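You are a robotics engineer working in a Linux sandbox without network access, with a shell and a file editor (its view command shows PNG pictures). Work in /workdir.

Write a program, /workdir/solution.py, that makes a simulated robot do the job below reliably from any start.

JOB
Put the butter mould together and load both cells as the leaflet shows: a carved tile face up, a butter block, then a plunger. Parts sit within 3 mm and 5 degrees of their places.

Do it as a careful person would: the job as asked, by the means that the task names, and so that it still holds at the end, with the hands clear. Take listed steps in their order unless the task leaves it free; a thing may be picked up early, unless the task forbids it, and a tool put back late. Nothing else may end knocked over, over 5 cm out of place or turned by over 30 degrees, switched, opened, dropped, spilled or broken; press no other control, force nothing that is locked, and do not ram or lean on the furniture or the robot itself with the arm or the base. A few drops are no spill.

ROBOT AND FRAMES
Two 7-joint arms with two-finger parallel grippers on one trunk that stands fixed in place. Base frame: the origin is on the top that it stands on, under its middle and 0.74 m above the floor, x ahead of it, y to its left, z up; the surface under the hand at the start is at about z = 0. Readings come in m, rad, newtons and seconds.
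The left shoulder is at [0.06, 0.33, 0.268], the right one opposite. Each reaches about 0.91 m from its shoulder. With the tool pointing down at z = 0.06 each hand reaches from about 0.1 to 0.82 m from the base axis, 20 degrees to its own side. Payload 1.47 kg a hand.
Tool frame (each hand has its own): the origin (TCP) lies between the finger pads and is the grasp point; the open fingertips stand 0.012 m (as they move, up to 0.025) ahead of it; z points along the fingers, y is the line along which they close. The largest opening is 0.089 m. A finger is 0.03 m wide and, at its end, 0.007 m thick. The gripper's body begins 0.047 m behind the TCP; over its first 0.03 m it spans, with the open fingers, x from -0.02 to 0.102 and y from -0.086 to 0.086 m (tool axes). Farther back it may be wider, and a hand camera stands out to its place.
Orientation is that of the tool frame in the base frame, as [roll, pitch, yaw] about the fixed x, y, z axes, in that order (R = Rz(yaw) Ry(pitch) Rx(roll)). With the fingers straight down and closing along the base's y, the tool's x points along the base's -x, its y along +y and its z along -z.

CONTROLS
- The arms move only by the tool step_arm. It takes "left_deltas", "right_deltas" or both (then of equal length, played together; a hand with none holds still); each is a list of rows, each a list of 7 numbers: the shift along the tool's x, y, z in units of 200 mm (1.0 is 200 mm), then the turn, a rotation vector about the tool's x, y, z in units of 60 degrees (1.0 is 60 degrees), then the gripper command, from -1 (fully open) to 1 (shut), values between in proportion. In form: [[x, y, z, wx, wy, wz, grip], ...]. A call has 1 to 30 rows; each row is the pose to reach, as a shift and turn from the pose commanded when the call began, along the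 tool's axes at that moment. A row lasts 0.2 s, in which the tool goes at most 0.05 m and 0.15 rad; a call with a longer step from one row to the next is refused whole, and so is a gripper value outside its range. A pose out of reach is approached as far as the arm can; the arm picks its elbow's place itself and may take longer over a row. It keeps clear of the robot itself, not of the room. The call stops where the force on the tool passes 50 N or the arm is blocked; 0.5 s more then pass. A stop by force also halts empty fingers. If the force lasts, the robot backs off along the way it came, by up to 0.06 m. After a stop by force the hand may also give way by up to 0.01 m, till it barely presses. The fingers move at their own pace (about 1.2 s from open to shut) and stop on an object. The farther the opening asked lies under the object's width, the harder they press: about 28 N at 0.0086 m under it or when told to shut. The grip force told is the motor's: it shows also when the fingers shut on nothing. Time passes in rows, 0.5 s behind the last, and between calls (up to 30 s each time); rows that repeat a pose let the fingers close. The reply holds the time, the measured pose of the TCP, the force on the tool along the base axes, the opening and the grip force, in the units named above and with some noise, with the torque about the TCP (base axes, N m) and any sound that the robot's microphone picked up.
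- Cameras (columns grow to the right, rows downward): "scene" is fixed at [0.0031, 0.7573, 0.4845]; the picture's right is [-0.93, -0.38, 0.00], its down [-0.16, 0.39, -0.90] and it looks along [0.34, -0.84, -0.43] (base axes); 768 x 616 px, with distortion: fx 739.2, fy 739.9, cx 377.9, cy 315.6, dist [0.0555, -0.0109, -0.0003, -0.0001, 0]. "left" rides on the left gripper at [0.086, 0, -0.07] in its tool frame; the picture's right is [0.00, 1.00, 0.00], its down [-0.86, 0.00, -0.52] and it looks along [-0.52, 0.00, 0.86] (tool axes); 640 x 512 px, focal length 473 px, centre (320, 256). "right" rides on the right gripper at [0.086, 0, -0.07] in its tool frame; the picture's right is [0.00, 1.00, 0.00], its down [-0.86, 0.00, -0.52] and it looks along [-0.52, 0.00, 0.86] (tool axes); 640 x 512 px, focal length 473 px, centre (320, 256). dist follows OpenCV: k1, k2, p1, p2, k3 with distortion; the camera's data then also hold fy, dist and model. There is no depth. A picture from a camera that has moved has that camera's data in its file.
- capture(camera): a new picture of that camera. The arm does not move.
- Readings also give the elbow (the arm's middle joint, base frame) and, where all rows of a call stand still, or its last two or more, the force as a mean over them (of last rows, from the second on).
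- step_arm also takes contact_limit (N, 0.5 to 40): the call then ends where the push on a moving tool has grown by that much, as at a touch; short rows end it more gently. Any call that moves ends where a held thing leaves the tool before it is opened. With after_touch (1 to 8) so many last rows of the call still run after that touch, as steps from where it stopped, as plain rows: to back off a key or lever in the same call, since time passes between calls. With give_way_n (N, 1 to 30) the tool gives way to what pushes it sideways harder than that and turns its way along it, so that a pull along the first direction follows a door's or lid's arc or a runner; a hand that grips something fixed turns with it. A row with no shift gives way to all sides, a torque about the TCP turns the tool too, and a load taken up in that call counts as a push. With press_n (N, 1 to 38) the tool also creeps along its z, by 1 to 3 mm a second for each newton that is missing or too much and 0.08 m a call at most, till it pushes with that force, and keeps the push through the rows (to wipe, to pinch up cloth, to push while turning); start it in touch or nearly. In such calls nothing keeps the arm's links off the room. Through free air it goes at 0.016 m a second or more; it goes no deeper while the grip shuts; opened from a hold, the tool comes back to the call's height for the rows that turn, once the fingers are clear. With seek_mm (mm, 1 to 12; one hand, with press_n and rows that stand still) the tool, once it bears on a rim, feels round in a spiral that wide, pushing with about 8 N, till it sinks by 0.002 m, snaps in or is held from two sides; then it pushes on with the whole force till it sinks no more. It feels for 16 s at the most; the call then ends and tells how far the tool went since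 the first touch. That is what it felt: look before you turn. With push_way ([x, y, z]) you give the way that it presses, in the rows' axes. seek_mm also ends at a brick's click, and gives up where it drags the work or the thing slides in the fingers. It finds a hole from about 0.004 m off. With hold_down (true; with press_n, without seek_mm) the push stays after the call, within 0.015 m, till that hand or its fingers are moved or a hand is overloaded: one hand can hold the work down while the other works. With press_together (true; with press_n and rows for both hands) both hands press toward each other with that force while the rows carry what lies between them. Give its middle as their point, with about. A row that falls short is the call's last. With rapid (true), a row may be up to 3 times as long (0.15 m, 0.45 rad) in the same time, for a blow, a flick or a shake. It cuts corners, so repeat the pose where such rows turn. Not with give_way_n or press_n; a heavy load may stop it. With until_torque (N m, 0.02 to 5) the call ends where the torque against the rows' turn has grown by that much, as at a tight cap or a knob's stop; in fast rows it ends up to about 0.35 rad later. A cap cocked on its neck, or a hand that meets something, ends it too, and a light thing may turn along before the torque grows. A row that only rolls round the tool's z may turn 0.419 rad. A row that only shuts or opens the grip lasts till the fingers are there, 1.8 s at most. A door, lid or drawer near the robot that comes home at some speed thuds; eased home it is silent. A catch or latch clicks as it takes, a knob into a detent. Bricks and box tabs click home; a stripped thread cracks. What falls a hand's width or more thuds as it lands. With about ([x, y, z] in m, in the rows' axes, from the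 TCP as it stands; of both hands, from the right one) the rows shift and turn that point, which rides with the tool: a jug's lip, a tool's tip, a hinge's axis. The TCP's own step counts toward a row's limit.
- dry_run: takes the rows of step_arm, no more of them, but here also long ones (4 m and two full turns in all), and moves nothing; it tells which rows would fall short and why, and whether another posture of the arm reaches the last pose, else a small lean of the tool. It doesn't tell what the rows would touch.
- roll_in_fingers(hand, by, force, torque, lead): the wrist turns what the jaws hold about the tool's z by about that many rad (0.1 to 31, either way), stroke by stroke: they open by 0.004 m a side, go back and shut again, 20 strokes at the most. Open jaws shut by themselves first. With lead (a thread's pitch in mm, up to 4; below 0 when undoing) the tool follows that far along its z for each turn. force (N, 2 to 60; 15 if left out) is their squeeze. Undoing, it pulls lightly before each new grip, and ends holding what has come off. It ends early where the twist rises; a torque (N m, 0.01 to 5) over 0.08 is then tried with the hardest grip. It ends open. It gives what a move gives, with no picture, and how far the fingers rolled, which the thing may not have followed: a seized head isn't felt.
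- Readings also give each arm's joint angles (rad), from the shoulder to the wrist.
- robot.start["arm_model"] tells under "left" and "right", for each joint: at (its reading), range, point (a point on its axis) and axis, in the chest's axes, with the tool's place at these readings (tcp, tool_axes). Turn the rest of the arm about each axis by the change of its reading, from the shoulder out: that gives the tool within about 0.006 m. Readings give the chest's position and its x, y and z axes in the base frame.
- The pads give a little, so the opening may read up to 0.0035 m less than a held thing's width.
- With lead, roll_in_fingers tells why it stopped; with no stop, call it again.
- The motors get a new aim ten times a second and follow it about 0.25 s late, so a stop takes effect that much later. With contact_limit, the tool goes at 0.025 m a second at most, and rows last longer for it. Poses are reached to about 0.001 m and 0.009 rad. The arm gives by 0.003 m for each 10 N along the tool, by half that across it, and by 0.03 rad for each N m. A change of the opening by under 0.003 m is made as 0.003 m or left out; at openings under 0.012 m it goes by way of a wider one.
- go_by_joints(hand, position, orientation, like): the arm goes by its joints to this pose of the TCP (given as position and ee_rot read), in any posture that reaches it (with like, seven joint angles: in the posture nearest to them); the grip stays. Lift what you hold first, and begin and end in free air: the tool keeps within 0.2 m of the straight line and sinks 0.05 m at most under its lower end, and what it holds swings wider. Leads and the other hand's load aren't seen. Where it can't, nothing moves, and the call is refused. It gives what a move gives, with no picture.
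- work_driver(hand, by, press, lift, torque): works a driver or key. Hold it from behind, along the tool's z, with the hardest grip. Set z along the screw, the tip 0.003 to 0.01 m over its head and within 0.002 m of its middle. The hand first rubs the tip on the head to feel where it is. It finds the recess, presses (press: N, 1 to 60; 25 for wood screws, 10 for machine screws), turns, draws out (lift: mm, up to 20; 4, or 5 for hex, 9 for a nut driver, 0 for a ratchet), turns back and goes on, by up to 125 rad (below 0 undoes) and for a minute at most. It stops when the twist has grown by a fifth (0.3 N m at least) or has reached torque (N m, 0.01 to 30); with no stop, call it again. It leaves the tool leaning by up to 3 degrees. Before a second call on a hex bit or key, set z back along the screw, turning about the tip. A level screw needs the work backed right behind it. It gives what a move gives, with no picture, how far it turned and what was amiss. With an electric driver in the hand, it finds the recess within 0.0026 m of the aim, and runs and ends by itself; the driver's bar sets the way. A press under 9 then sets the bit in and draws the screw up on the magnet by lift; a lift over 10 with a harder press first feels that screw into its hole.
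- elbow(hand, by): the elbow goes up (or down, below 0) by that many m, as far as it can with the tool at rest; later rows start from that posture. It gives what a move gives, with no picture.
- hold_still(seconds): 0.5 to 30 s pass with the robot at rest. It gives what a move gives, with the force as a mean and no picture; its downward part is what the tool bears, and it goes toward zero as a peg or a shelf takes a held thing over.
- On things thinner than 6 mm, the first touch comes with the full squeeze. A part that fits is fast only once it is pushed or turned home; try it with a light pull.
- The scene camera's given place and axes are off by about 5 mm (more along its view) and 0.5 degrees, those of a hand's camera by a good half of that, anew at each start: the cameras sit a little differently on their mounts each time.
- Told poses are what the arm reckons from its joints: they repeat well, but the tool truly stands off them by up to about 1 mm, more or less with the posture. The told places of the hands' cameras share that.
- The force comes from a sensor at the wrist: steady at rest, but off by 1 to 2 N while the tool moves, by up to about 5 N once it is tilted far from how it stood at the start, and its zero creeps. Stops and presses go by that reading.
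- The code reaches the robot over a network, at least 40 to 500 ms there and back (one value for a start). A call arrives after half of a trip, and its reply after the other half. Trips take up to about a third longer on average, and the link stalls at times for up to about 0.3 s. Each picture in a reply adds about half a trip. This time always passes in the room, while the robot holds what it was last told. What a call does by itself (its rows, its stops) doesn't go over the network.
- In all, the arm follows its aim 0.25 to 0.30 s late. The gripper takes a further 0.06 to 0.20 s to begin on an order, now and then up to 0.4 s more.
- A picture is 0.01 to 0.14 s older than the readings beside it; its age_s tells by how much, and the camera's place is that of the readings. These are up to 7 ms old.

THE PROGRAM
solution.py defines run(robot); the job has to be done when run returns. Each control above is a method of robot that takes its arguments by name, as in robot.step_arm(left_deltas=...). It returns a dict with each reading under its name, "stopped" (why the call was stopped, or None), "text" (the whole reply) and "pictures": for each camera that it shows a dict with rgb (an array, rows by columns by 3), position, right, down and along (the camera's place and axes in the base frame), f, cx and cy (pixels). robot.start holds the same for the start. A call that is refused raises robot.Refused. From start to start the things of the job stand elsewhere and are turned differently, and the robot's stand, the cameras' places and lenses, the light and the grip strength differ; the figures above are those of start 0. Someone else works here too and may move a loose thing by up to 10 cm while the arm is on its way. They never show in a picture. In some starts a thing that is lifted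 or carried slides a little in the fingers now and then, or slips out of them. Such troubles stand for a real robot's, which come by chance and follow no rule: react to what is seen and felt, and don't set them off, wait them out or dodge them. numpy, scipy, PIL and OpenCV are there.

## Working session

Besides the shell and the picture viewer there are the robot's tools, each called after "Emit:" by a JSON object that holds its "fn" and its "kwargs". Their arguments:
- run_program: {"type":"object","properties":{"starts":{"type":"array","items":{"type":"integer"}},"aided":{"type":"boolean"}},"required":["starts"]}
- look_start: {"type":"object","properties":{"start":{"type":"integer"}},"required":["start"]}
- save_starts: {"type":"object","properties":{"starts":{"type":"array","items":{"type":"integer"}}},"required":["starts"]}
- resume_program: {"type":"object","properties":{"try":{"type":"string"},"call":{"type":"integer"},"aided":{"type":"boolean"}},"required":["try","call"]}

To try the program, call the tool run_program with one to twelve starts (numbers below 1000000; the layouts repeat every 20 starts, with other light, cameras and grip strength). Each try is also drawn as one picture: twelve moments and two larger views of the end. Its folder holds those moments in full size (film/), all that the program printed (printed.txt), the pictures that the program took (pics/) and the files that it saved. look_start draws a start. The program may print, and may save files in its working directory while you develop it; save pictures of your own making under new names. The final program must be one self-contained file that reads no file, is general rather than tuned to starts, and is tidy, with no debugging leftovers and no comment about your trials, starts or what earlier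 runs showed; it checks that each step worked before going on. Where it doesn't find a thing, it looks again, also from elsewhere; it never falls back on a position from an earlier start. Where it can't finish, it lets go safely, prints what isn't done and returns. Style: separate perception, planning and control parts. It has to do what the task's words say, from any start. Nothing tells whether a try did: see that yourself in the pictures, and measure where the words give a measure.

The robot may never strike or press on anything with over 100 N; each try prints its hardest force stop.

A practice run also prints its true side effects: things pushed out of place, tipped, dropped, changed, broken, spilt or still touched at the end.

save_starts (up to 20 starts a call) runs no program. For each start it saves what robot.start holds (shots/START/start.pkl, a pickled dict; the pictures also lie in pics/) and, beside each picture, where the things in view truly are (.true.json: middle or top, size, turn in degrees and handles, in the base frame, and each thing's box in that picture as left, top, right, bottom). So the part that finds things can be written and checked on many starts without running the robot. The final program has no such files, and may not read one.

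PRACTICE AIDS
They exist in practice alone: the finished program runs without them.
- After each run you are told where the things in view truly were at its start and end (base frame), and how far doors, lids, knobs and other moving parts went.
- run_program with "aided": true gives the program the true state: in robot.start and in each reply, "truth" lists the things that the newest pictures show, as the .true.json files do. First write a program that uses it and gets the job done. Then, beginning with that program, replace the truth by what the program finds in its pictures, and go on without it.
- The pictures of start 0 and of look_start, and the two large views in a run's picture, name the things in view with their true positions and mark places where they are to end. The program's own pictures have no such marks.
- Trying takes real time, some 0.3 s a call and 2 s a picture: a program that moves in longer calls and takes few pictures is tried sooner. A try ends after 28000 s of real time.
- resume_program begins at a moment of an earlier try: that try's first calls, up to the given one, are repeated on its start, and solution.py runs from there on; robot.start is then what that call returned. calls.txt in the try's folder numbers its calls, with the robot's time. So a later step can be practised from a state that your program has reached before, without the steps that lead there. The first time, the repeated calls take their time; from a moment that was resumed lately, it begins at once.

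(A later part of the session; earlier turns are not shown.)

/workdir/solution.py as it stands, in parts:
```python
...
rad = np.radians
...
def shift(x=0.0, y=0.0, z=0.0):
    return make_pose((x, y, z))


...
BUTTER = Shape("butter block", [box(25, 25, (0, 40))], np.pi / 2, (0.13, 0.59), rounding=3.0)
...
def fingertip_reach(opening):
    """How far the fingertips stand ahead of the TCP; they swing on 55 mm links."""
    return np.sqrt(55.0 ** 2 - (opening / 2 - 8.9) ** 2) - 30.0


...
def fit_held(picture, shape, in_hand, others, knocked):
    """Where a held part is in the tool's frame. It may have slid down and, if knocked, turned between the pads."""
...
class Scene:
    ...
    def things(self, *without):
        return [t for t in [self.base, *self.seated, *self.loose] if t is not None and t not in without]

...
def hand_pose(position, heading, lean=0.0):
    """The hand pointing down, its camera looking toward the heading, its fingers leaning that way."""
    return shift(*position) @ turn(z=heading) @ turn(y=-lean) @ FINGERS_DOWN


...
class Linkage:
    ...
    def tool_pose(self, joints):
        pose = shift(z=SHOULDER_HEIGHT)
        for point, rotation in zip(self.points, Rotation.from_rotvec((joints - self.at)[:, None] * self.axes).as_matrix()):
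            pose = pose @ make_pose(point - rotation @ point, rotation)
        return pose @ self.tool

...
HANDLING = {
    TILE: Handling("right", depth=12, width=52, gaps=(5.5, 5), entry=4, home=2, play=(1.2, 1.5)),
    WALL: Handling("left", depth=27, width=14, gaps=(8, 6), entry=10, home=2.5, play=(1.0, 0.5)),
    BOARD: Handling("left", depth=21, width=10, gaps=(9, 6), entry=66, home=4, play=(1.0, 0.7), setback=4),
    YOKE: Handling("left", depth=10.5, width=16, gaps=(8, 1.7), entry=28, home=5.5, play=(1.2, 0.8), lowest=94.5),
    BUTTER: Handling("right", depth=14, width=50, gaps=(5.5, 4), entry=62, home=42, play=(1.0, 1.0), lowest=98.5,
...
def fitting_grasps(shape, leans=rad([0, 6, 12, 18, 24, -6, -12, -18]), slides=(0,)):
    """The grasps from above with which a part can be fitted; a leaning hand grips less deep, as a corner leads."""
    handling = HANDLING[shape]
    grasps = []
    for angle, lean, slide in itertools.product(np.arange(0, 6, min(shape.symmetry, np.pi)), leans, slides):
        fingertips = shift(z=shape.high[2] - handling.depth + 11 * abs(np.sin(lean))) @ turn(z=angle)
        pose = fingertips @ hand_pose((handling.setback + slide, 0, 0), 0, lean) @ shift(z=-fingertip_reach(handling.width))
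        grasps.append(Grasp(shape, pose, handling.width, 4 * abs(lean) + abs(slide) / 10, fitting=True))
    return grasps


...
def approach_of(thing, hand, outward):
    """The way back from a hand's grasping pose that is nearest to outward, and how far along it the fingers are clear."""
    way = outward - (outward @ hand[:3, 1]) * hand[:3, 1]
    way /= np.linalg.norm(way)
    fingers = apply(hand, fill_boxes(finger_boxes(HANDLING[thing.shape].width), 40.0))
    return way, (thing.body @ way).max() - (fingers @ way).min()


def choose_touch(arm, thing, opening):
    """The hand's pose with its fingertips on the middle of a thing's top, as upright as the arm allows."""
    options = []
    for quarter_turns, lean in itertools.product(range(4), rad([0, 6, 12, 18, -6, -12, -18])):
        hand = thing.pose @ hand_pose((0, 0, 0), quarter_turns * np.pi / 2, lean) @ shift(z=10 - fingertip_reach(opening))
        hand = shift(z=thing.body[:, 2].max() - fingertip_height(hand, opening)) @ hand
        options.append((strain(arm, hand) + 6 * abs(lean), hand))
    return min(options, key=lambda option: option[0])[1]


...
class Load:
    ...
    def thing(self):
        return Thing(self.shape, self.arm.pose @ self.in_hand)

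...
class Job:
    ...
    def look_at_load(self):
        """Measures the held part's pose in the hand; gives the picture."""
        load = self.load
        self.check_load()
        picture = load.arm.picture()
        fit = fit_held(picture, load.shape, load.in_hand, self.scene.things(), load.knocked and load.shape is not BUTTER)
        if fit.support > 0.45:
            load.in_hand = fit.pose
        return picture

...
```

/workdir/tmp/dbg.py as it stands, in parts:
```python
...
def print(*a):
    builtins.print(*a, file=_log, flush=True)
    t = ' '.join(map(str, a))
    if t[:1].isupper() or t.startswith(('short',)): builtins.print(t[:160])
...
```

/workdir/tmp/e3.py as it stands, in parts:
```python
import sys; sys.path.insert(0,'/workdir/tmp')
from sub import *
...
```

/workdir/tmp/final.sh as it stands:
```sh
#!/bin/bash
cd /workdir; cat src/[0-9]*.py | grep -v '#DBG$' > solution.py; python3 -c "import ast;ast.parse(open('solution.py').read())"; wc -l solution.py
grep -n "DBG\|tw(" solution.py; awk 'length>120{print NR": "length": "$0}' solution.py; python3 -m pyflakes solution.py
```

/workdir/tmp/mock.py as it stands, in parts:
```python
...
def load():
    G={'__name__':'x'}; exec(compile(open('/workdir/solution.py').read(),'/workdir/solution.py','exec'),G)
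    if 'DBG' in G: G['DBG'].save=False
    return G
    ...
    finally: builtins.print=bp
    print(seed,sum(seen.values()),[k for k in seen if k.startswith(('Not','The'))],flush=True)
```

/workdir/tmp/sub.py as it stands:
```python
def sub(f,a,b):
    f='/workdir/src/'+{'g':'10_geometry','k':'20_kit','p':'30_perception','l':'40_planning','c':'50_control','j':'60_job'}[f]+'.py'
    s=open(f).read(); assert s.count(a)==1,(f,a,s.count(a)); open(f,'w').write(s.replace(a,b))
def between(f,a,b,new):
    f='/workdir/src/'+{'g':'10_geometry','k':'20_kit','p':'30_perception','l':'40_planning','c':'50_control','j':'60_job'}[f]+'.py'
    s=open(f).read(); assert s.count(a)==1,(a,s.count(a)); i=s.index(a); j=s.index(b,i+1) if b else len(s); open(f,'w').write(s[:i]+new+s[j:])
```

```bash
cd /workdir; cat > tmp/e4.py <<'E'
import sys; sys.path.insert(0,'/workdir/tmp')
from sub import *
sub('l','''        for point, rotation in zip(self.points, Rotation.from_rotvec((joints - self.at)[:, None] * self.axes).as_matrix()):
''','''        rotations = Rotation.from_rotvec((joints - self.at)[:, None] * self.axes).as_matrix()
        for point, rotation in zip(self.points, rotations):
''')
sub('l','''    handling = HANDLING[shape]
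    grasps = []
    for angle, lean, slide''','''    handling = HANDLING[shape]
    grasps, reach = [], fingertip_reach(handling.width)
    for angle, lean, slide''')
sub('l','0, lean) @ shift(z=-fingertip_reach(handling.width))','0, lean) @ shift(z=-reach)')
sub('l','''The way back from a hand's grasping pose that is nearest to outward, and how far along it the fingers are clear.''','''The way back from a grasping pose that is nearest to outward, and how far along it the fingers are clear.''')
sub('l','''    for quarter_turns, lean in itertools.product(range(4), rad([0, 6, 12, 18, -6, -12, -18])):
        hand = thing.pose @ hand_pose((0, 0, 0), quarter_turns * np.pi / 2, lean) @ shift(z=10 - fingertip_reach(opening))
''','''    for heading, lean in itertools.product(rad([0, 90, 180, 270]), rad([0, 6, 12, 18, -6, -12, -18])):
        hand = thing.pose @ hand_pose((0, 0, 0), heading, lean) @ shift(z=10 - fingertip_reach(opening))
''')
sub('j','''        fit = fit_held(picture, load.shape, load.in_hand, self.scene.things(), load.knocked and load.shape is not BUTTER)
''','''        may_have_turned = load.knocked and load.shape is not BUTTER
        fit = fit_held(picture, load.shape, load.in_hand, self.scene.things(), may_have_turned)
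''')
E
python3 tmp/e4.py; tmp/final.sh 2>&1 | grep -v pyflakes
cat > tmp/lint.py <<'E'
import ast,collections,builtins
src=open('/workdir/solution.py').read(); T=ast.parse(src)
loads=collections.Counter()
for n in ast.walk(T):
    if isinstance(n,ast.Name) and isinstance(n.ctx,ast.Load): loads[n.id]+=1
    if isinstance(n,ast.Attribute) and isinstance(n.ctx,ast.Load): loads[n.attr]+=1
for n in ast.walk(T):
    if isinstance(n,(ast.FunctionDef,ast.ClassDef)) and not loads[n.name] and not n.name.startswith('__'): print('unused def',n.name)
    if isinstance(n,ast.Attribute) and isinstance(n.ctx,ast.Store) and not loads[n.attr]: print('unused attr',n.attr)
    if isinstance(n,ast.FunctionDef):
        used={m.id for m in ast.walk(n) if isinstance(m,ast.Name) and isinstance(m.ctx,ast.Load)}
        st={m.id for m in ast.walk(n) if isinstance(m,ast.Name) and isinstance(m.ctx,ast.Store)}|{a.arg for a in n.args.args}
        for u in st-used-{'_','self'}: print('unused local',n.name,u)
defined=set(dir(builtins))|{m.id for m in ast.walk(T) if isinstance(m,ast.Name) and isinstance(m.ctx,ast.Store)}|{m.arg for m in ast.walk(T) if isinstance(m,ast.arg)}|{m.name for m in ast.walk(T) if isinstance(m,(ast.FunctionDef,ast.ClassDef,ast.ExceptHandler))}|{(m.asname or m.name) for m in ast.walk(T) if isinstance(m,ast.alias)}
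print('undefined',{m.id for m in ast.walk(T) if isinstance(m,ast.Name)}-defined)
for n in T.body:
    if isinstance(n,ast.Assign):
        for m in ast.walk(n):
            if isinstance(m,ast.Name) and isinstance(m.ctx,ast.Store) and not loads[m.id]: print('unused global',m.id)
E
python3 tmp/lint.py; (time python3 tmp/mock.py 6) 2>&1 | tail -14
```

```text
1794 solution.py
unused def run
undefined set()
Not done: the mould's base is not to be found. Not fitted: 2 x carved tile, 2 x long wall, 3 x cross board, 2 x yoke, 2 x butter block, 2 x plunger.
0 1 ['The mould is put together and both cells are loa']
1 13 []
2 17 []
3 18 []
4 14 []
5 20 []

real	0m16.:00s
user	0m16.957s
sys	0m0.252s
```

```bash
cd /workdir; sed -i "s/('Not','The')/('Not','The','A ')/" tmp/mock.py; python3 tmp/mock.py 14 2>&1 | tail -15; cp solution.py tmp/final_v1.py; grep -n "#" solution.py
```

```text
Not done: the mould's base is not to be found. Not fitted: 2 x carved tile, 2 x long wall, 3 x cross board, 2 x yoke, 2 x butter block, 2 x plunger.
0 1 ['The mould is put together and both cells are loa']
1 13 ['A yoke may be out of its place.']
2 17 ['A plunger may be out of its place.']
3 18 ['A long wall may be out of its place. A cross boa']
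4 14 ['A yoke may be out of its place. A butter block m']
5 20 ['A carved tile may be out of its place.']
6 2 ['The mould is put together and both cells are loa']
7 6 ['A carved tile may be out of its place. A yoke ma']
8 14 ['A yoke may be out of its place.']
9 10 ['A butter block may be out of its place.']
10 15 ['Not done: the butter block could not be fitted. ']
11 18 ['A cross board may be out of its place.']
12 24 ['A butter block may be out of its place. A plunge']
13 11 ['A cross board may be out of its place. A yoke ma']
18:# ------------------------------------------------------------------ geometry
118:# ------------------------------------------------------------------- the kit
190:# The leaflet's steps in order: each kind of part with its places in the frame of the base.
252:# ---------------------------------------------------------------- perception
821:# ------------------------------------------------------------------ planning
1095:# ------------------------------------------------------------------- control
1296:# ------------------------------------------------------------------- the job
1341:    # Getting about
1374:    # Looking
1456:    # Picking
1622:    # Fitting
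```

Emit:
{"fn": "run_program", "kwargs": {"starts": [308,309,310,311,312,313,314,315,316,317,318,319], "aided": false}}

```text
start 308: the program ran to its end; ended at 741 s after 415 calls; force stops 0; side effects: none; picture: runs/036_start308/film.png
truly, at the start (base frame, m): mould base middle [0.377, 0.034, 0.015], turned -35.0 degrees; long mould wall middle [0.445, 0.34, 0.042], turned -90.0 degrees; long mould wall middle [0.395, 0.34, 0.042], turned 90.0 degrees; cross board middle [0.3, 0.33, 0.041], turned -90.0 degrees; cross board middle [0.3, 0.28, 0.041], turned -90.0 degrees; cross board middle [0.3, 0.23, 0.041], turned -90.0 degrees; mould yoke middle [0.308, 0.445, 0.022], turned -90.0 degrees; mould yoke middle [0.308, 0.39, 0.022], turned -90.0 degrees; carved tile middle [0.405, -0.188, 0.012], turned -89.0 degrees; butter block middle [0.4, -0.283, 0.024], turned -96.0 degrees; butter plunger middle [0.395, -0.378, 0.03], turned -93.0 degrees; carved tile middle [0.295, -0.183, 0.012], turned -98.0 degrees; butter block middle [0.29, -0.278, 0.024], turned -89.0 degrees; butter plunger middle [0.286, -0.372, 0.03], turned -88.0 degrees; print tray middle [0.345, -0.28, 0.006], turned -93.0 degrees; mould leaflet middle [0.675, 0.101, 0.133], turned -90.0 degrees
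truly, at the end (base frame, m): mould base middle [0.377, 0.034, 0.015], turned -36.0 degrees; long mould wall middle [0.356, 0.005, 0.058], turned -36.0 degrees; long mould wall middle [0.398, 0.062, 0.058], turned 144.0 degrees; cross board middle [0.323, 0.073, 0.067], turned 144.0 degrees; cross board middle [0.431, -0.004, 0.067], turned 144.0 degrees; cross board middle [0.377, 0.035, 0.067], turned 144.0 degrees; mould yoke middle [0.306, 0.085, 0.086], turned 144.0 degrees; mould yoke middle [0.448, -0.017, 0.086], turned 144.0 degrees; carved tile middle [0.404, 0.016, 0.034], turned -36.0 degrees; butter plunger middle [0.403, 0.015, 0.108], turned -36.0 degrees; carved tile middle [0.351, 0.054, 0.034], turned -37.0 degrees; butter plunger middle [0.35, 0.054, 0.108], turned 54.0 degrees; yellow t-shirt middle [0.31, 0.652, 0.022], its own corners (two of the hem, then the upper outer ends) [[0.333, 0.601, 0.003], [0.304, 0.656, 0.002], [0.372, 0.684, 0.001], [0.195, 0.608, 0.002]], the middle of its top edge [0.275, 0.697, 0.002], 22% lying open; wall tray middle [0.359, 0.34, 0.006], turned -90.0 degrees; print tray middle [0.345, -0.28, 0.006], turned -93.0 degrees
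Trying again: the plunger does not show in its place
The mould is put together and both cells are loaded.

start 309: the program ran to its end; ended at 573 s after 349 calls; force stops 0; side effects: none; picture: runs/036_start309/film.png
truly, at the start (base frame, m): mould base middle [0.322, 0.031, 0.015], turned 91.0 degrees; long mould wall middle [0.366, 0.347, 0.042], turned -84.0 degrees; long mould wall middle [0.316, 0.342, 0.042], turned 96.0 degrees; cross board middle [0.223, 0.321, 0.041], turned -84.0 degrees; cross board middle [0.228, 0.272, 0.041], turned -84.0 degrees; cross board middle [0.234, 0.222, 0.041], turned -84.0 degrees; mould yoke middle [0.218, 0.436, 0.022], turned -84.0 degrees; mould yoke middle [0.224, 0.382, 0.022], turned -84.0 degrees; carved tile middle [0.365, -0.185, 0.012], turned -86.0 degrees; butter block middle [0.365, -0.28, 0.024], turned -93.0 degrees; butter plunger middle [0.365, -0.375, 0.03], turned -90.0 degrees; carved tile middle [0.259, -0.225, 0.012], turned -97.0 degrees; butter block middle [0.155, -0.247, 0.02], turned -173.0 degrees; butter plunger middle [0.255, -0.375, 0.03], turned -85.0 degrees; mould leaflet middle [0.581, 0.136, 0.133], turned -90.0 degrees; print tray middle [0.31, -0.28, 0.006], turned -90.0 degrees
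truly, at the end (base frame, m): mould base middle [0.322, 0.031, 0.015], turned 91.0 degrees; long mould wall middle [0.287, 0.03, 0.058], turned -89.0 degrees; long mould wall middle [0.358, 0.031, 0.058], turned 91.0 degrees; cross board middle [0.32, 0.097, 0.067], turned 91.0 degrees; cross board middle [0.323, -0.035, 0.067], turned 91.0 degrees; cross board middle [0.321, 0.031, 0.067], turned 91.0 degrees; mould yoke middle [0.32, 0.118, 0.086], turned 91.0 degrees; mould yoke middle [0.324, -0.057, 0.086], turned 92.0 degrees; carved tile middle [0.323, -0.002, 0.034], turned -88.0 degrees; butter plunger middle [0.322, -0.002, 0.108], turned 1.0 degrees; carved tile middle [0.322, 0.064, 0.034], turned -89.0 degrees; butter plunger middle [0.321, 0.064, 0.108], turned 2.0 degrees; yellow t-shirt middle [0.26, 0.652, 0.022], its own corners (two of the hem, then the upper outer ends) [[0.283, 0.601, 0.003], [0.254, 0.656, 0.002], [0.322, 0.684, 0.001], [0.145, 0.608, 0.002]], the middle of its top edge [0.225, 0.697, 0.002], 22% lying open; wall tray middle [0.281, 0.338, 0.006], turned -84.0 degrees; print tray middle [0.31, -0.28, 0.006], turned -90.0 degrees
The mould is put together and both cells are loaded.

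start 310: the program ran to its end; ended at 652 s after 408 calls; force stops 0; side effects: none; picture: runs/036_start310/film.png
truly, at the start (base frame, m): mould base middle [0.289, 0.068, 0.015], turned 156.0 degrees; long mould wall middle [0.412, 0.385, 0.042], turned -90.0 degrees; long mould wall middle [0.362, 0.385, 0.042], turned 90.0 degrees; cross board middle [0.267, 0.375, 0.041], turned -90.0 degrees; cross board middle [0.267, 0.325, 0.041], turned -90.0 degrees; cross board middle [0.267, 0.275, 0.041], turned -90.0 degrees; mould yoke middle [0.274, 0.49, 0.022], turned -90.0 degrees; mould yoke middle [0.274, 0.435, 0.022], turned -90.0 degrees; carved tile middle [0.361, -0.145, 0.012], turned -85.0 degrees; butter block middle [0.362, -0.24, 0.024], turned -92.0 degrees; butter plunger middle [0.364, -0.335, 0.03], turned -89.0 degrees; carved tile middle [0.251, -0.147, 0.012], turned -94.0 degrees; butter block middle [0.252, -0.242, 0.024], turned -85.0 degrees; mould leaflet middle [0.611, 0.188, 0.133], turned -95.0 degrees; wall tray middle [0.327, 0.385, 0.006], turned -90.0 degrees; print tray middle [0.307, -0.241, 0.006], turned -89.0 degrees
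truly, at the end (base frame, m): mould base middle [0.289, 0.068, 0.015], turned 156.0 degrees; long mould wall middle [0.274, 0.036, 0.058], turned -24.0 degrees; long mould wall middle [0.302, 0.1, 0.058], turned 156.0 degrees; cross board middle [0.228, 0.095, 0.067], turned 156.0 degrees; cross board middle [0.349, 0.041, 0.067], turned 156.0 degrees; cross board middle [0.288, 0.067, 0.067], turned 156.0 degrees; mould yoke middle [0.208, 0.103, 0.086], turned 156.0 degrees; mould yoke middle [0.367, 0.033, 0.086], turned 156.0 degrees; carved tile middle [0.259, 0.08, 0.034], turned -25.0 degrees; butter plunger middle [0.257, 0.081, 0.108], turned -23.0 degrees; carved tile middle [0.32, 0.053, 0.034], turned -23.0 degrees; butter plunger middle [0.317, 0.055, 0.108], turned 66.0 degrees; wall tray middle [0.326, 0.385, 0.006], turned -90.0 degrees; yellow t-shirt middle [0.26, 0.702, 0.022], its own corners (two of the hem, then the upper outer ends) [[0.283, 0.651, 0.003], [0.254, 0.706, 0.002], [0.322, 0.734, 0.001], [0.145, 0.658, 0.002]], the middle of its top edge [0.225, 0.747, 0.002], 22% lying open; print tray middle [0.307, -0.241, 0.006], turned -89.0 degrees
Trying again: the butter block slipped out of the fingers
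The mould is put together and both cells are loaded.

start 311: the program ran to its end; ended at 739 s after 470 calls; force stops 0; side effects: none; picture: runs/036_start311/film.png
truly, at the start (base frame, m): mould base middle [0.224, 0.073, 0.015], turned -159.0 degrees; long mould wall middle [0.334, 0.365, 0.042], turned -88.0 degrees; long mould wall middle [0.284, 0.364, 0.042], turned 92.0 degrees; cross board middle [0.189, 0.351, 0.041], turned -88.0 degrees; cross board middle [0.191, 0.301, 0.041], turned -88.0 degrees; cross board middle [0.192, 0.251, 0.041], turned -88.0 degrees; mould yoke middle [0.194, 0.467, 0.022], turned -88.0 degrees; carved tile middle [0.319, -0.138, 0.012], turned -89.0 degrees; butter block middle [0.315, -0.233, 0.024], turned -96.0 degrees; butter plunger middle [0.31, -0.328, 0.03], turned -93.0 degrees; carved tile middle [0.21, -0.132, 0.012], turned -98.0 degrees; butter block middle [0.181, -0.235, 0.024], turned 167.0 degrees; butter plunger middle [0.2, -0.322, 0.03], turned -88.0 degrees; yellow t-shirt middle [0.21, 0.702, 0.022], its own corners (two of the hem, then the upper outer ends) [[0.233, 0.651, 0.003], [0.204, 0.706, 0.002], [0.272, 0.734, 0.001], [0.095, 0.658, 0.002]], the middle of its top edge [0.175, 0.747, 0.002], 22% lying open; mould leaflet middle [0.557, 0.075, 0.133], turned -87.0 degrees; print tray middle [0.26, -0.23, 0.006], turned -93.0 degrees
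truly, at the end (base frame, m): mould base middle [0.224, 0.073, 0.015], turned -159.0 degrees; long mould wall middle [0.213, 0.106, 0.058], turned -159.0 degrees; long mould wall middle [0.238, 0.04, 0.058], turned 21.0 degrees; cross board middle [0.288, 0.096, 0.067], turned -159.0 degrees; cross board middle [0.163, 0.049, 0.067], turned -159.0 degrees; cross board middle [0.226, 0.072, 0.067], turned -159.0 degrees; mould yoke middle [0.308, 0.104, 0.086], turned -159.0 degrees; mould yoke middle [0.145, 0.043, 0.086], turned -159.0 degrees; carved tile middle [0.256, 0.084, 0.034], turned 21.0 degrees; butter plunger middle [0.256, 0.084, 0.108], turned 21.0 degrees; carved tile middle [0.194, 0.061, 0.034], turned 21.0 degrees; butter plunger middle [0.193, 0.061, 0.108], turned 111.0 degrees; wall tray middle [0.249, 0.363, 0.006], turned -88.0 degrees; yellow t-shirt middle [0.21, 0.702, 0.022], its own corners (two of the hem, then the upper outer ends) [[0.233, 0.651, 0.003], [0.204, 0.706, 0.002], [0.272, 0.734, 0.001], [0.095, 0.658, 0.002]], the middle of its top edge [0.175, 0.747, 0.002], 22% lying open; print tray middle [0.26, -0.23, 0.006], turned -93.0 degrees
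Trying again: the yoke slipped out of the fingers
The mould is put together and both cells are loaded.

start 312: the program ran to its end; ended at 729 s after 415 calls; force stops 0; side effects: none; picture: runs/036_start312/film.png
truly, at the start (base frame, m): mould base middle [0.36, -0.079, 0.015], turned -87.0 degrees; long mould wall middle [0.371, 0.24, 0.042], turned -88.0 degrees; long mould wall middle [0.321, 0.239, 0.042], turned 92.0 degrees; cross board middle [0.226, 0.226, 0.041], turned -88.0 degrees; cross board middle [0.228, 0.176, 0.041], turned -88.0 degrees; cross board middle [0.23, 0.126, 0.041], turned -88.0 degrees; mould yoke middle [0.23, 0.341, 0.022], turned -88.0 degrees; mould yoke middle [0.232, 0.286, 0.022], turned -88.0 degrees; carved tile middle [0.354, -0.292, 0.012], turned -83.0 degrees; butter block middle [0.359, -0.387, 0.024], turned -90.0 degrees; butter plunger middle [0.365, -0.482, 0.03], turned -87.0 degrees; carved tile middle [0.244, -0.298, 0.012], turned -92.0 degrees; butter block middle [0.249, -0.393, 0.024], turned -83.0 degrees; butter plunger middle [0.255, -0.488, 0.03], turned -82.0 degrees; mould leaflet middle [0.603, 0.043, 0.133], turned -89.0 degrees; wall tray middle [0.286, 0.237, 0.006], turned -88.0 degrees
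truly, at the end (base frame, m): mould base middle [0.356, -0.079, 0.015], turned -86.0 degrees; long mould wall middle [0.391, -0.077, 0.058], turned 94.0 degrees; long mould wall middle [0.32, -0.082, 0.058], turned -86.0 degrees; cross board middle [0.35, -0.013, 0.067], turned 94.0 degrees; cross board middle [0.36, -0.145, 0.067], turned -86.0 degrees; cross board middle [0.356, -0.079, 0.067], turned -86.0 degrees; mould yoke middle [0.35, 0.008, 0.086], turned 94.0 degrees; mould yoke middle [0.362, -0.167, 0.086], turned 94.0 degrees; butter plunger middle [0.359, -0.112, 0.108], turned 4.0 degrees; carved tile middle [0.354, -0.046, 0.034], turned 4.0 degrees; butter plunger middle [0.355, -0.047, 0.108], turned 4.0 degrees; yellow t-shirt middle [0.26, 0.552, 0.022], its own corners (two of the hem, then the upper outer ends) [[0.283, 0.501, 0.003], [0.254, 0.556, 0.002], [0.322, 0.584, 0.001], [0.145, 0.508, 0.002]], the middle of its top edge [0.225, 0.597, 0.002], 22% lying open; print tray middle [0.304, -0.39, 0.006], turned -87.0 degrees; wall tray middle [0.286, 0.237, 0.006], turned -88.0 degrees
A long wall may be out of its place.

start 313: the program ran to its end; ended at 706 s after 394 calls; force stops 0; side effects: none; picture: runs/036_start313/film.png
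truly, at the start (base frame, m): mould base middle [0.363, -0.074, 0.015], turned 46.0 degrees; long mould wall middle [0.419, 0.266, 0.042], turned -80.0 degrees; long mould wall middle [0.369, 0.257, 0.042], turned 100.0 degrees; cross board middle [0.277, 0.231, 0.041], turned -80.0 degrees; cross board middle [0.286, 0.182, 0.041], turned -80.0 degrees; cross board middle [0.294, 0.133, 0.041], turned -80.0 degrees; mould yoke middle [0.266, 0.346, 0.022], turned -80.0 degrees; mould yoke middle [0.275, 0.292, 0.022], turned -80.0 degrees; carved tile middle [0.397, -0.294, 0.012], turned -83.0 degrees; butter block middle [0.402, -0.389, 0.024], turned -90.0 degrees; butter plunger middle [0.406, -0.484, 0.03], turned -87.0 degrees; carved tile middle [0.287, -0.3, 0.012], turned -92.0 degrees; butter block middle [0.292, -0.394, 0.024], turned -83.0 degrees; butter plunger middle [0.297, -0.489, 0.03], turned -82.0 degrees; print tray middle [0.347, -0.392, 0.006], turned -87.0 degrees; mould leaflet middle [0.645, -0.099, 0.133], turned -89.0 degrees
truly, at the end (base frame, m): mould base middle [0.363, -0.074, 0.015], turned 46.0 degrees; long mould wall middle [0.337, -0.05, 0.058], turned -134.0 degrees; long mould wall middle [0.387, -0.099, 0.058], turned 46.0 degrees; cross board middle [0.408, -0.026, 0.067], turned -134.0 degrees; cross board middle [0.317, -0.122, 0.067], turned 46.0 degrees; cross board middle [0.363, -0.075, 0.067], turned 46.0 degrees; mould yoke middle [0.422, -0.013, 0.086], turned -134.0 degrees; mould yoke middle [0.301, -0.137, 0.086], turned -134.0 degrees; carved tile middle [0.34, -0.098, 0.034], turned -134.0 degrees; butter plunger middle [0.34, -0.098, 0.108], turned -45.0 degrees; carved tile middle [0.387, -0.051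, 0.034], turned -44.0 degrees; butter plunger middle [0.386, -0.051, 0.108], turned -43.0 degrees; yellow t-shirt middle [0.31, 0.552, 0.022], its own corners (two of the hem, then the upper outer ends) [[0.333, 0.501, 0.003], [0.304, 0.556, 0.002], [0.372, 0.584, 0.001], [0.195, 0.508, 0.002]], the middle of its top edge [0.275, 0.597, 0.002], 22% lying open; print tray middle [0.347, -0.392, 0.006], turned -87.0 degrees; wall tray middle [0.336, 0.251, 0.006], turned -80.0 degrees
A long wall may be out of its place.

start 314: the program ran to its end; ended at 655 s after 358 calls; force stops 0; side effects: none; picture: runs/036_start314/film.png
truly, at the start (base frame, m): mould base middle [0.359, -0.068, 0.015], turned 168.0 degrees; long mould wall middle [0.428, 0.231, 0.042], turned -103.0 degrees; long mould wall middle [0.379, 0.243, 0.042], turned 77.0 degrees; cross board middle [0.284, 0.255, 0.041], turned -103.0 degrees; cross board middle [0.273, 0.206, 0.041], turned -103.0 degrees; cross board middle [0.261, 0.157, 0.041], turned -103.0 degrees; mould yoke middle [0.318, 0.365, 0.022], turned -103.0 degrees; mould yoke middle [0.306, 0.311, 0.022], turned -103.0 degrees; carved tile middle [0.434, -0.264, 0.012], turned -89.0 degrees; butter block middle [0.43, -0.359, 0.024], turned -96.0 degrees; butter plunger middle [0.425, -0.453, 0.03], turned -93.0 degrees; carved tile middle [0.294, -0.283, 0.012], turned 0.0 degrees; butter block middle [0.183, -0.454, 0.02], turned 138.0 degrees; butter plunger middle [0.315, -0.448, 0.03], turned -88.0 degrees; print tray middle [0.375, -0.356, 0.006], turned -93.0 degrees; mould leaflet middle [0.687, -0.188, 0.133], turned -94.0 degrees
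truly, at the end (base frame, m): mould base middle [0.359, -0.068, 0.015], turned 168.0 degrees; long mould wall middle [0.367, -0.034, 0.058], turned 168.0 degrees; long mould wall middle [0.352, -0.103, 0.058], turned -12.0 degrees; cross board middle [0.294, -0.055, 0.067], turned 168.0 degrees; cross board middle [0.424, -0.083, 0.067], turned 168.0 degrees; cross board middle [0.359, -0.069, 0.067], turned 168.0 degrees; mould yoke middle [0.274, -0.05, 0.086], turned 168.0 degrees; mould yoke middle [0.445, -0.086, 0.086], turned 168.0 degrees; carved tile middle [0.392, -0.074, 0.034], turned -12.0 degrees; butter plunger middle [0.326, -0.061, 0.108], turned 78.0 degrees; carved tile middle [0.327, -0.061, 0.034], turned 77.0 degrees; butter plunger middle [0.392, -0.075, 0.108], turned 78.0 degrees; yellow t-shirt middle [0.31, 0.552, 0.022], its own corners (two of the hem, then the upper outer ends) [[0.333, 0.501, 0.003], [0.304, 0.556, 0.002], [0.372, 0.584, 0.001], [0.195, 0.508, 0.002]], the middle of its top edge [0.275, 0.597, 0.002], 22% lying open; print tray middle [0.375, -0.356, 0.006], turned -93.0 degrees; wall tray middle [0.345, 0.251, 0.006], turned -103.0 degrees
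A long wall may be out of its place.

start 315: the program ran to its end; ended at 609 s after 356 calls; force stops 0; side effects: none; picture: runs/036_start315/film.png
truly, at the start (base frame, m): mould base middle [0.406, -0.079, 0.015], turned -87.0 degrees; long mould wall middle [0.452, 0.255, 0.042], turned -82.0 degrees; long mould wall middle [0.402, 0.249, 0.042], turned 98.0 degrees; cross board middle [0.31, 0.226, 0.041], turned -82.0 degrees; cross board middle [0.316, 0.177, 0.041], turned -82.0 degrees; cross board middle [0.323, 0.127, 0.041], turned -82.0 degrees; mould yoke middle [0.302, 0.341, 0.022], turned -82.0 degrees; mould yoke middle [0.309, 0.287, 0.022], turned -82.0 degrees; carved tile middle [0.413, -0.292, 0.012], turned -84.0 degrees; butter block middle [0.416, -0.387, 0.024], turned -91.0 degrees; butter plunger middle [0.419, -0.482, 0.03], turned -88.0 degrees; carved tile middle [0.203, -0.426, 0.008], turned -165.0 degrees; butter block middle [0.294, -0.38, 0.024], turned 6.0 degrees; butter plunger middle [0.309, -0.486, 0.03], turned -83.0 degrees; wall tray middle [0.368, 0.244, 0.006], turned -82.0 degrees; print tray middle [0.361, -0.389, 0.006], turned -88.0 degrees
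truly, at the end (base frame, m): mould base middle [0.406, -0.079, 0.015], turned -87.0 degrees; long mould wall middle [0.372, -0.08, 0.058], turned -87.0 degrees; long mould wall middle [0.441, -0.076, 0.058], turned 93.0 degrees; cross board middle [0.404, -0.011, 0.067], turned 93.0 degrees; cross board middle [0.411, -0.144, 0.067], turned 93.0 degrees; cross board middle [0.407, -0.078, 0.067], turned -87.0 degrees; mould yoke middle [0.402, 0.009, 0.086], turned 93.0 degrees; mould yoke middle [0.411, -0.165, 0.086], turned 93.0 degrees; carved tile middle [0.409, -0.112, 0.034], turned -87.0 degrees; butter plunger middle [0.409, -0.11, 0.108], turned 3.0 degrees; carved tile middle [0.406, -0.045, 0.034], turned 2.0 degrees; butter plunger middle [0.404, -0.043, 0.108], turned 4.0 degrees; yellow t-shirt middle [0.31, 0.552, 0.022], its own corners (two of the hem, then the upper outer ends) [[0.333, 0.501, 0.003], [0.304, 0.556, 0.002], [0.372, 0.584, 0.001], [0.195, 0.508, 0.002]], the middle of its top edge [0.275, 0.597, 0.002], 22% lying open; print tray middle [0.361, -0.389, 0.006], turned -88.0 degrees; wall tray middle [0.368, 0.245, 0.006], turned -83.0 degrees
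Trying again: the carved tile is not where it was seen
The mould is put together and both cells are loaded.

start 316: the program ran to its end; ended at 721 s after 406 calls; force stops 0; side effects: none; picture: runs/036_start316/film.png
truly, at the start (base frame, m): mould base middle [0.311, -0.145, 0.015], turned -81.0 degrees; long mould wall middle [0.451, 0.161, 0.042], turned -89.0 degrees; long mould wall middle [0.401, 0.16, 0.042], turned 91.0 degrees; cross board middle [0.307, 0.148, 0.041], turned -89.0 degrees; cross board middle [0.307, 0.098, 0.041], turned -89.0 degrees; cross board middle [0.308, 0.048, 0.041], turned -89.0 degrees; mould yoke middle [0.313, 0.263, 0.022], turned -89.0 degrees; mould yoke middle [0.313, 0.208, 0.022], turned -89.0 degrees; carved tile middle [0.415, -0.385, 0.012], turned -86.0 degrees; butter block middle [0.415, -0.48, 0.024], turned -93.0 degrees; butter plunger middle [0.415, -0.575, 0.03], turned -90.0 degrees; carved tile middle [0.305, -0.385, 0.012], turned -95.0 degrees; butter block middle [0.17, -0.493, 0.02], turned 31.0 degrees; butter plunger middle [0.305, -0.575, 0.03], turned -85.0 degrees; mould leaflet middle [0.645, -0.169, 0.133], turned -98.0 degrees; wall tray middle [0.366, 0.159, 0.006], turned -89.0 degrees
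truly, at the end (base frame, m): mould base middle [0.31, -0.144, 0.015], turned -80.0 degrees; long mould wall middle [0.276, -0.151, 0.058], turned -80.0 degrees; long mould wall middle [0.345, -0.139, 0.058], turned 100.0 degrees; cross board middle [0.3, -0.08, 0.067], turned 100.0 degrees; cross board middle [0.323, -0.211, 0.067], turned -80.0 degrees; cross board middle [0.311, -0.145, 0.067], turned -80.0 degrees; mould yoke middle [0.296, -0.06, 0.086], turned 100.0 degrees; mould yoke middle [0.326, -0.231, 0.086], turned 100.0 degrees; carved tile middle [0.307, -0.111, 0.034], turned 10.0 degrees; butter plunger middle [0.305, -0.112, 0.108], turned 10.0 degrees; carved tile middle [0.317, -0.176, 0.034], turned 10.0 degrees; butter plunger middle [0.316, -0.177, 0.108], turned 10.0 degrees; print tray middle [0.36, -0.48, 0.006], turned -90.0 degrees; wall tray middle [0.366, 0.16, 0.006], turned -89.0 degrees
Trying again: the plunger is not where it was seen
The mould is put together and both cells are loaded.

start 317: the program ran to its end; ended at 618 s after 358 calls; force stops 0; side effects: none; picture: runs/036_start317/film.png
truly, at the start (base frame, m): mould base middle [0.353, -0.064, 0.015], turned -20.0 degrees; long mould wall middle [0.438, 0.259, 0.042], turned -80.0 degrees; long mould wall middle [0.389, 0.251, 0.042], turned 100.0 degrees; cross board middle [0.297, 0.224, 0.041], turned -80.0 degrees; cross board middle [0.306, 0.175, 0.041], turned -80.0 degrees; cross board middle [0.314, 0.126, 0.041], turned -80.0 degrees; mould yoke middle [0.285, 0.339, 0.022], turned -80.0 degrees; mould yoke middle [0.294, 0.285, 0.022], turned -80.0 degrees; carved tile middle [0.415, -0.285, 0.012], turned -86.0 degrees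; butter block middle [0.415, -0.38, 0.024], turned -93.0 degrees; butter plunger middle [0.415, -0.475, 0.03], turned -90.0 degrees; carved tile middle [0.302, -0.377, 0.012], turned -26.0 degrees; butter block middle [0.174, -0.452, 0.02], turned -136.0 degrees; butter plunger middle [0.305, -0.475, 0.03], turned -85.0 degrees; wall tray middle [0.354, 0.245, 0.006], turned -80.0 degrees; print tray middle [0.36, -0.38, 0.006], turned -90.0 degrees
truly, at the end (base frame, m): mould base middle [0.353, -0.063, 0.015], turned -20.0 degrees; long mould wall middle [0.34, -0.096, 0.058], turned -20.0 degrees; long mould wall middle [0.364, -0.029, 0.058], turned 160.0 degrees; cross board middle [0.289, -0.04, 0.067], turned 160.0 degrees; cross board middle [0.414, -0.086, 0.067], turned -20.0 degrees; cross board middle [0.352, -0.063, 0.067], turned -21.0 degrees; mould yoke middle [0.27, -0.033, 0.086], turned 160.0 degrees; mould yoke middle [0.433, -0.092, 0.086], turned 160.0 degrees; carved tile middle [0.384, -0.072, 0.034], turned -20.0 degrees; butter plunger middle [0.32, -0.051, 0.108], turned 70.0 degrees; carved tile middle [0.322, -0.052, 0.034], turned 70.0 degrees; butter plunger middle [0.382, -0.073, 0.108], turned 70.0 degrees; yellow t-shirt middle [0.31, 0.552, 0.022], its own corners (two of the hem, then the upper outer ends) [[0.333, 0.501, 0.003], [0.304, 0.556, 0.002], [0.372, 0.584, 0.001], [0.195, 0.508, 0.002]], the middle of its top edge [0.275, 0.597, 0.002], 22% lying open; print tray middle [0.36, -0.38, 0.006], turned -90.0 degrees; wall tray middle [0.353, 0.244, 0.006], turned -80.0 degrees
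The mould is put together and both cells are loaded.

start 318: the program ran to its end; ended at 561 s after 345 calls; force stops 0; side effects: none; picture: runs/036_start318/film.png
truly, at the start (base frame, m): mould base middle [0.347, -0.072, 0.015], turned 32.0 degrees; long mould wall middle [0.436, 0.281, 0.042], turned -87.0 degrees; long mould wall middle [0.386, 0.278, 0.042], turned 93.0 degrees; cross board middle [0.292, 0.263, 0.041], turned -87.0 degrees; cross board middle [0.294, 0.213, 0.041], turned -87.0 degrees; cross board middle [0.297, 0.163, 0.041], turned -87.0 degrees; mould yoke middle [0.294, 0.378, 0.022], turned -87.0 degrees; mould yoke middle [0.297, 0.323, 0.022], turned -87.0 degrees; carved tile middle [0.392, -0.289, 0.012], turned -81.0 degrees; butter block middle [0.4, -0.384, 0.024], turned -88.0 degrees; butter plunger middle [0.408, -0.478, 0.03], turned -85.0 degrees; carved tile middle [0.282, -0.299, 0.012], turned -90.0 degrees; butter block middle [0.29, -0.393, 0.024], turned -81.0 degrees; butter plunger middle [0.299, -0.488, 0.03], turned -80.0 degrees; mould leaflet middle [0.628, 0.045, 0.133], turned -95.0 degrees; wall tray middle [0.351, 0.276, 0.006], turned -87.0 degrees
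truly, at the end (base frame, m): mould base middle [0.347, -0.072, 0.015], turned 32.0 degrees; long mould wall middle [0.329, -0.042, 0.058], turned -148.0 degrees; long mould wall middle [0.367, -0.101, 0.058], turned 32.0 degrees; cross board middle [0.404, -0.035, 0.067], turned -148.0 degrees; cross board middle [0.291, -0.107, 0.067], turned -148.0 degrees; cross board middle [0.348, -0.071, 0.067], turned -147.0 degrees; mould yoke middle [0.422, -0.025, 0.086], turned -148.0 degrees; mould yoke middle [0.275, -0.117, 0.086], turned -148.0 degrees; carved tile middle [0.32, -0.09, 0.034], turned -147.0 degrees; butter plunger middle [0.32, -0.088, 0.108], turned -58.0 degrees; carved tile middle [0.376, -0.055, 0.034], turned -58.0 degrees; butter plunger middle [0.376, -0.054, 0.108], turned -58.0 degrees; yellow t-shirt middle [0.31, 0.552, 0.022], its own corners (two of the hem, then the upper outer ends) [[0.333, 0.501, 0.003], [0.304, 0.556, 0.002], [0.372, 0.584, 0.001], [0.195, 0.508, 0.002]], the middle of its top edge [0.275, 0.597, 0.002], 22% lying open; print tray middle [0.345, -0.389, 0.006], turned -85.0 degrees; wall tray middle [0.351, 0.276, 0.006], turned -87.0 degrees
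Trying again: the carved tile slipped out of the fingers
A long wall may be out of its place.

start 319: the program ran to its end; ended at 563 s after 322 calls; force stops 0; side effects: none; picture: runs/036_start319/film.png
truly, at the start (base frame, m): mould base middle [0.402, -0.12, 0.015], turned -178.0 degrees; long mould wall middle [0.436, 0.194, 0.042], turned -77.0 degrees; long mould wall middle [0.387, 0.182, 0.042], turned 103.0 degrees; cross board middle [0.297, 0.151, 0.041], turned -77.0 degrees; cross board middle [0.308, 0.102, 0.041], turned -77.0 degrees; cross board middle [0.32, 0.053, 0.041], turned -77.0 degrees; mould yoke middle [0.278, 0.265, 0.022], turned -77.0 degrees; mould yoke middle [0.291, 0.211, 0.022], turned -77.0 degrees; carved tile middle [0.413, -0.334, 0.012], turned -84.0 degrees; butter block middle [0.416, -0.429, 0.024], turned -91.0 degrees; butter plunger middle [0.419, -0.524, 0.03], turned -88.0 degrees; carved tile middle [0.303, -0.337, 0.012], turned -93.0 degrees; butter block middle [0.283, -0.428, 0.024], turned -17.0 degrees; butter plunger middle [0.309, -0.527, 0.03], turned -83.0 degrees; mould leaflet middle [0.679, -0.088, 0.133], turned -90.0 degrees; print tray middle [0.361, -0.43, 0.006], turned -88.0 degrees
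truly, at the end (base frame, m): mould base middle [0.402, -0.12, 0.015], turned -178.0 degrees; long mould wall middle [0.4, -0.085, 0.058], turned -178.0 degrees; long mould wall middle [0.402, -0.155, 0.058], turned 2.0 degrees; cross board middle [0.468, -0.118, 0.067], turned 2.0 degrees; cross board middle [0.335, -0.123, 0.067], turned 2.0 degrees; cross board middle [0.401, -0.121, 0.067], turned 2.0 degrees; mould yoke middle [0.487, -0.118, 0.086], turned -178.0 degrees; mould yoke middle [0.313, -0.123, 0.086], turned 2.0 degrees; carved tile middle [0.368, -0.121, 0.034], turned -89.0 degrees; butter plunger middle [0.369, -0.122, 0.108], turned -88.0 degrees; carved tile middle [0.436, -0.119, 0.034], turned -178.0 degrees; butter plunger middle [0.434, -0.12, 0.108], turned -88.0 degrees; yellow t-shirt middle [0.31, 0.502, 0.022], its own corners (two of the hem, then the upper outer ends) [[0.333, 0.451, 0.003], [0.304, 0.506, 0.002], [0.372, 0.534, 0.001], [0.195, 0.458, 0.002]], the middle of its top edge [0.275, 0.547, 0.002], 22% lying open; print tray middle [0.361, -0.43, 0.006], turned -88.0 degrees; wall tray middle [0.352, 0.174, 0.006], turned -77.0 degrees
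A long wall may be out of its place.
```

```bash
cd /workdir; cmp solution.py tmp/final_v1.py && echo same; ls runs/036_start312 runs/036_start312/film; ls runs/036_start312/pics | tail -5; cat runs/036_start312/printed.txt; tail -5 runs/036_start312/calls.txt | cut -c1-200
```

```text
same
runs/036_start312:
calls.txt
film
film.png
pics
printed.txt
solution.py

runs/036_start312/film:
00_0s.png
01_27s.png
02_74s.png
03_96s.png
04_126s.png
05_160s.png
06_225s.png
07_294s.png
08_377s.png
09_471s.png
10_650s.png
11_729s.png
449_right.png
459_right.json
459_right.png
462_right.json
462_right.png
A long wall may be out of its place.
411 722.3 s capture
412 723.6 s step_arm
413 725.9 s step_arm
414 726.0 s capture
415 729.3 s step_arm
```

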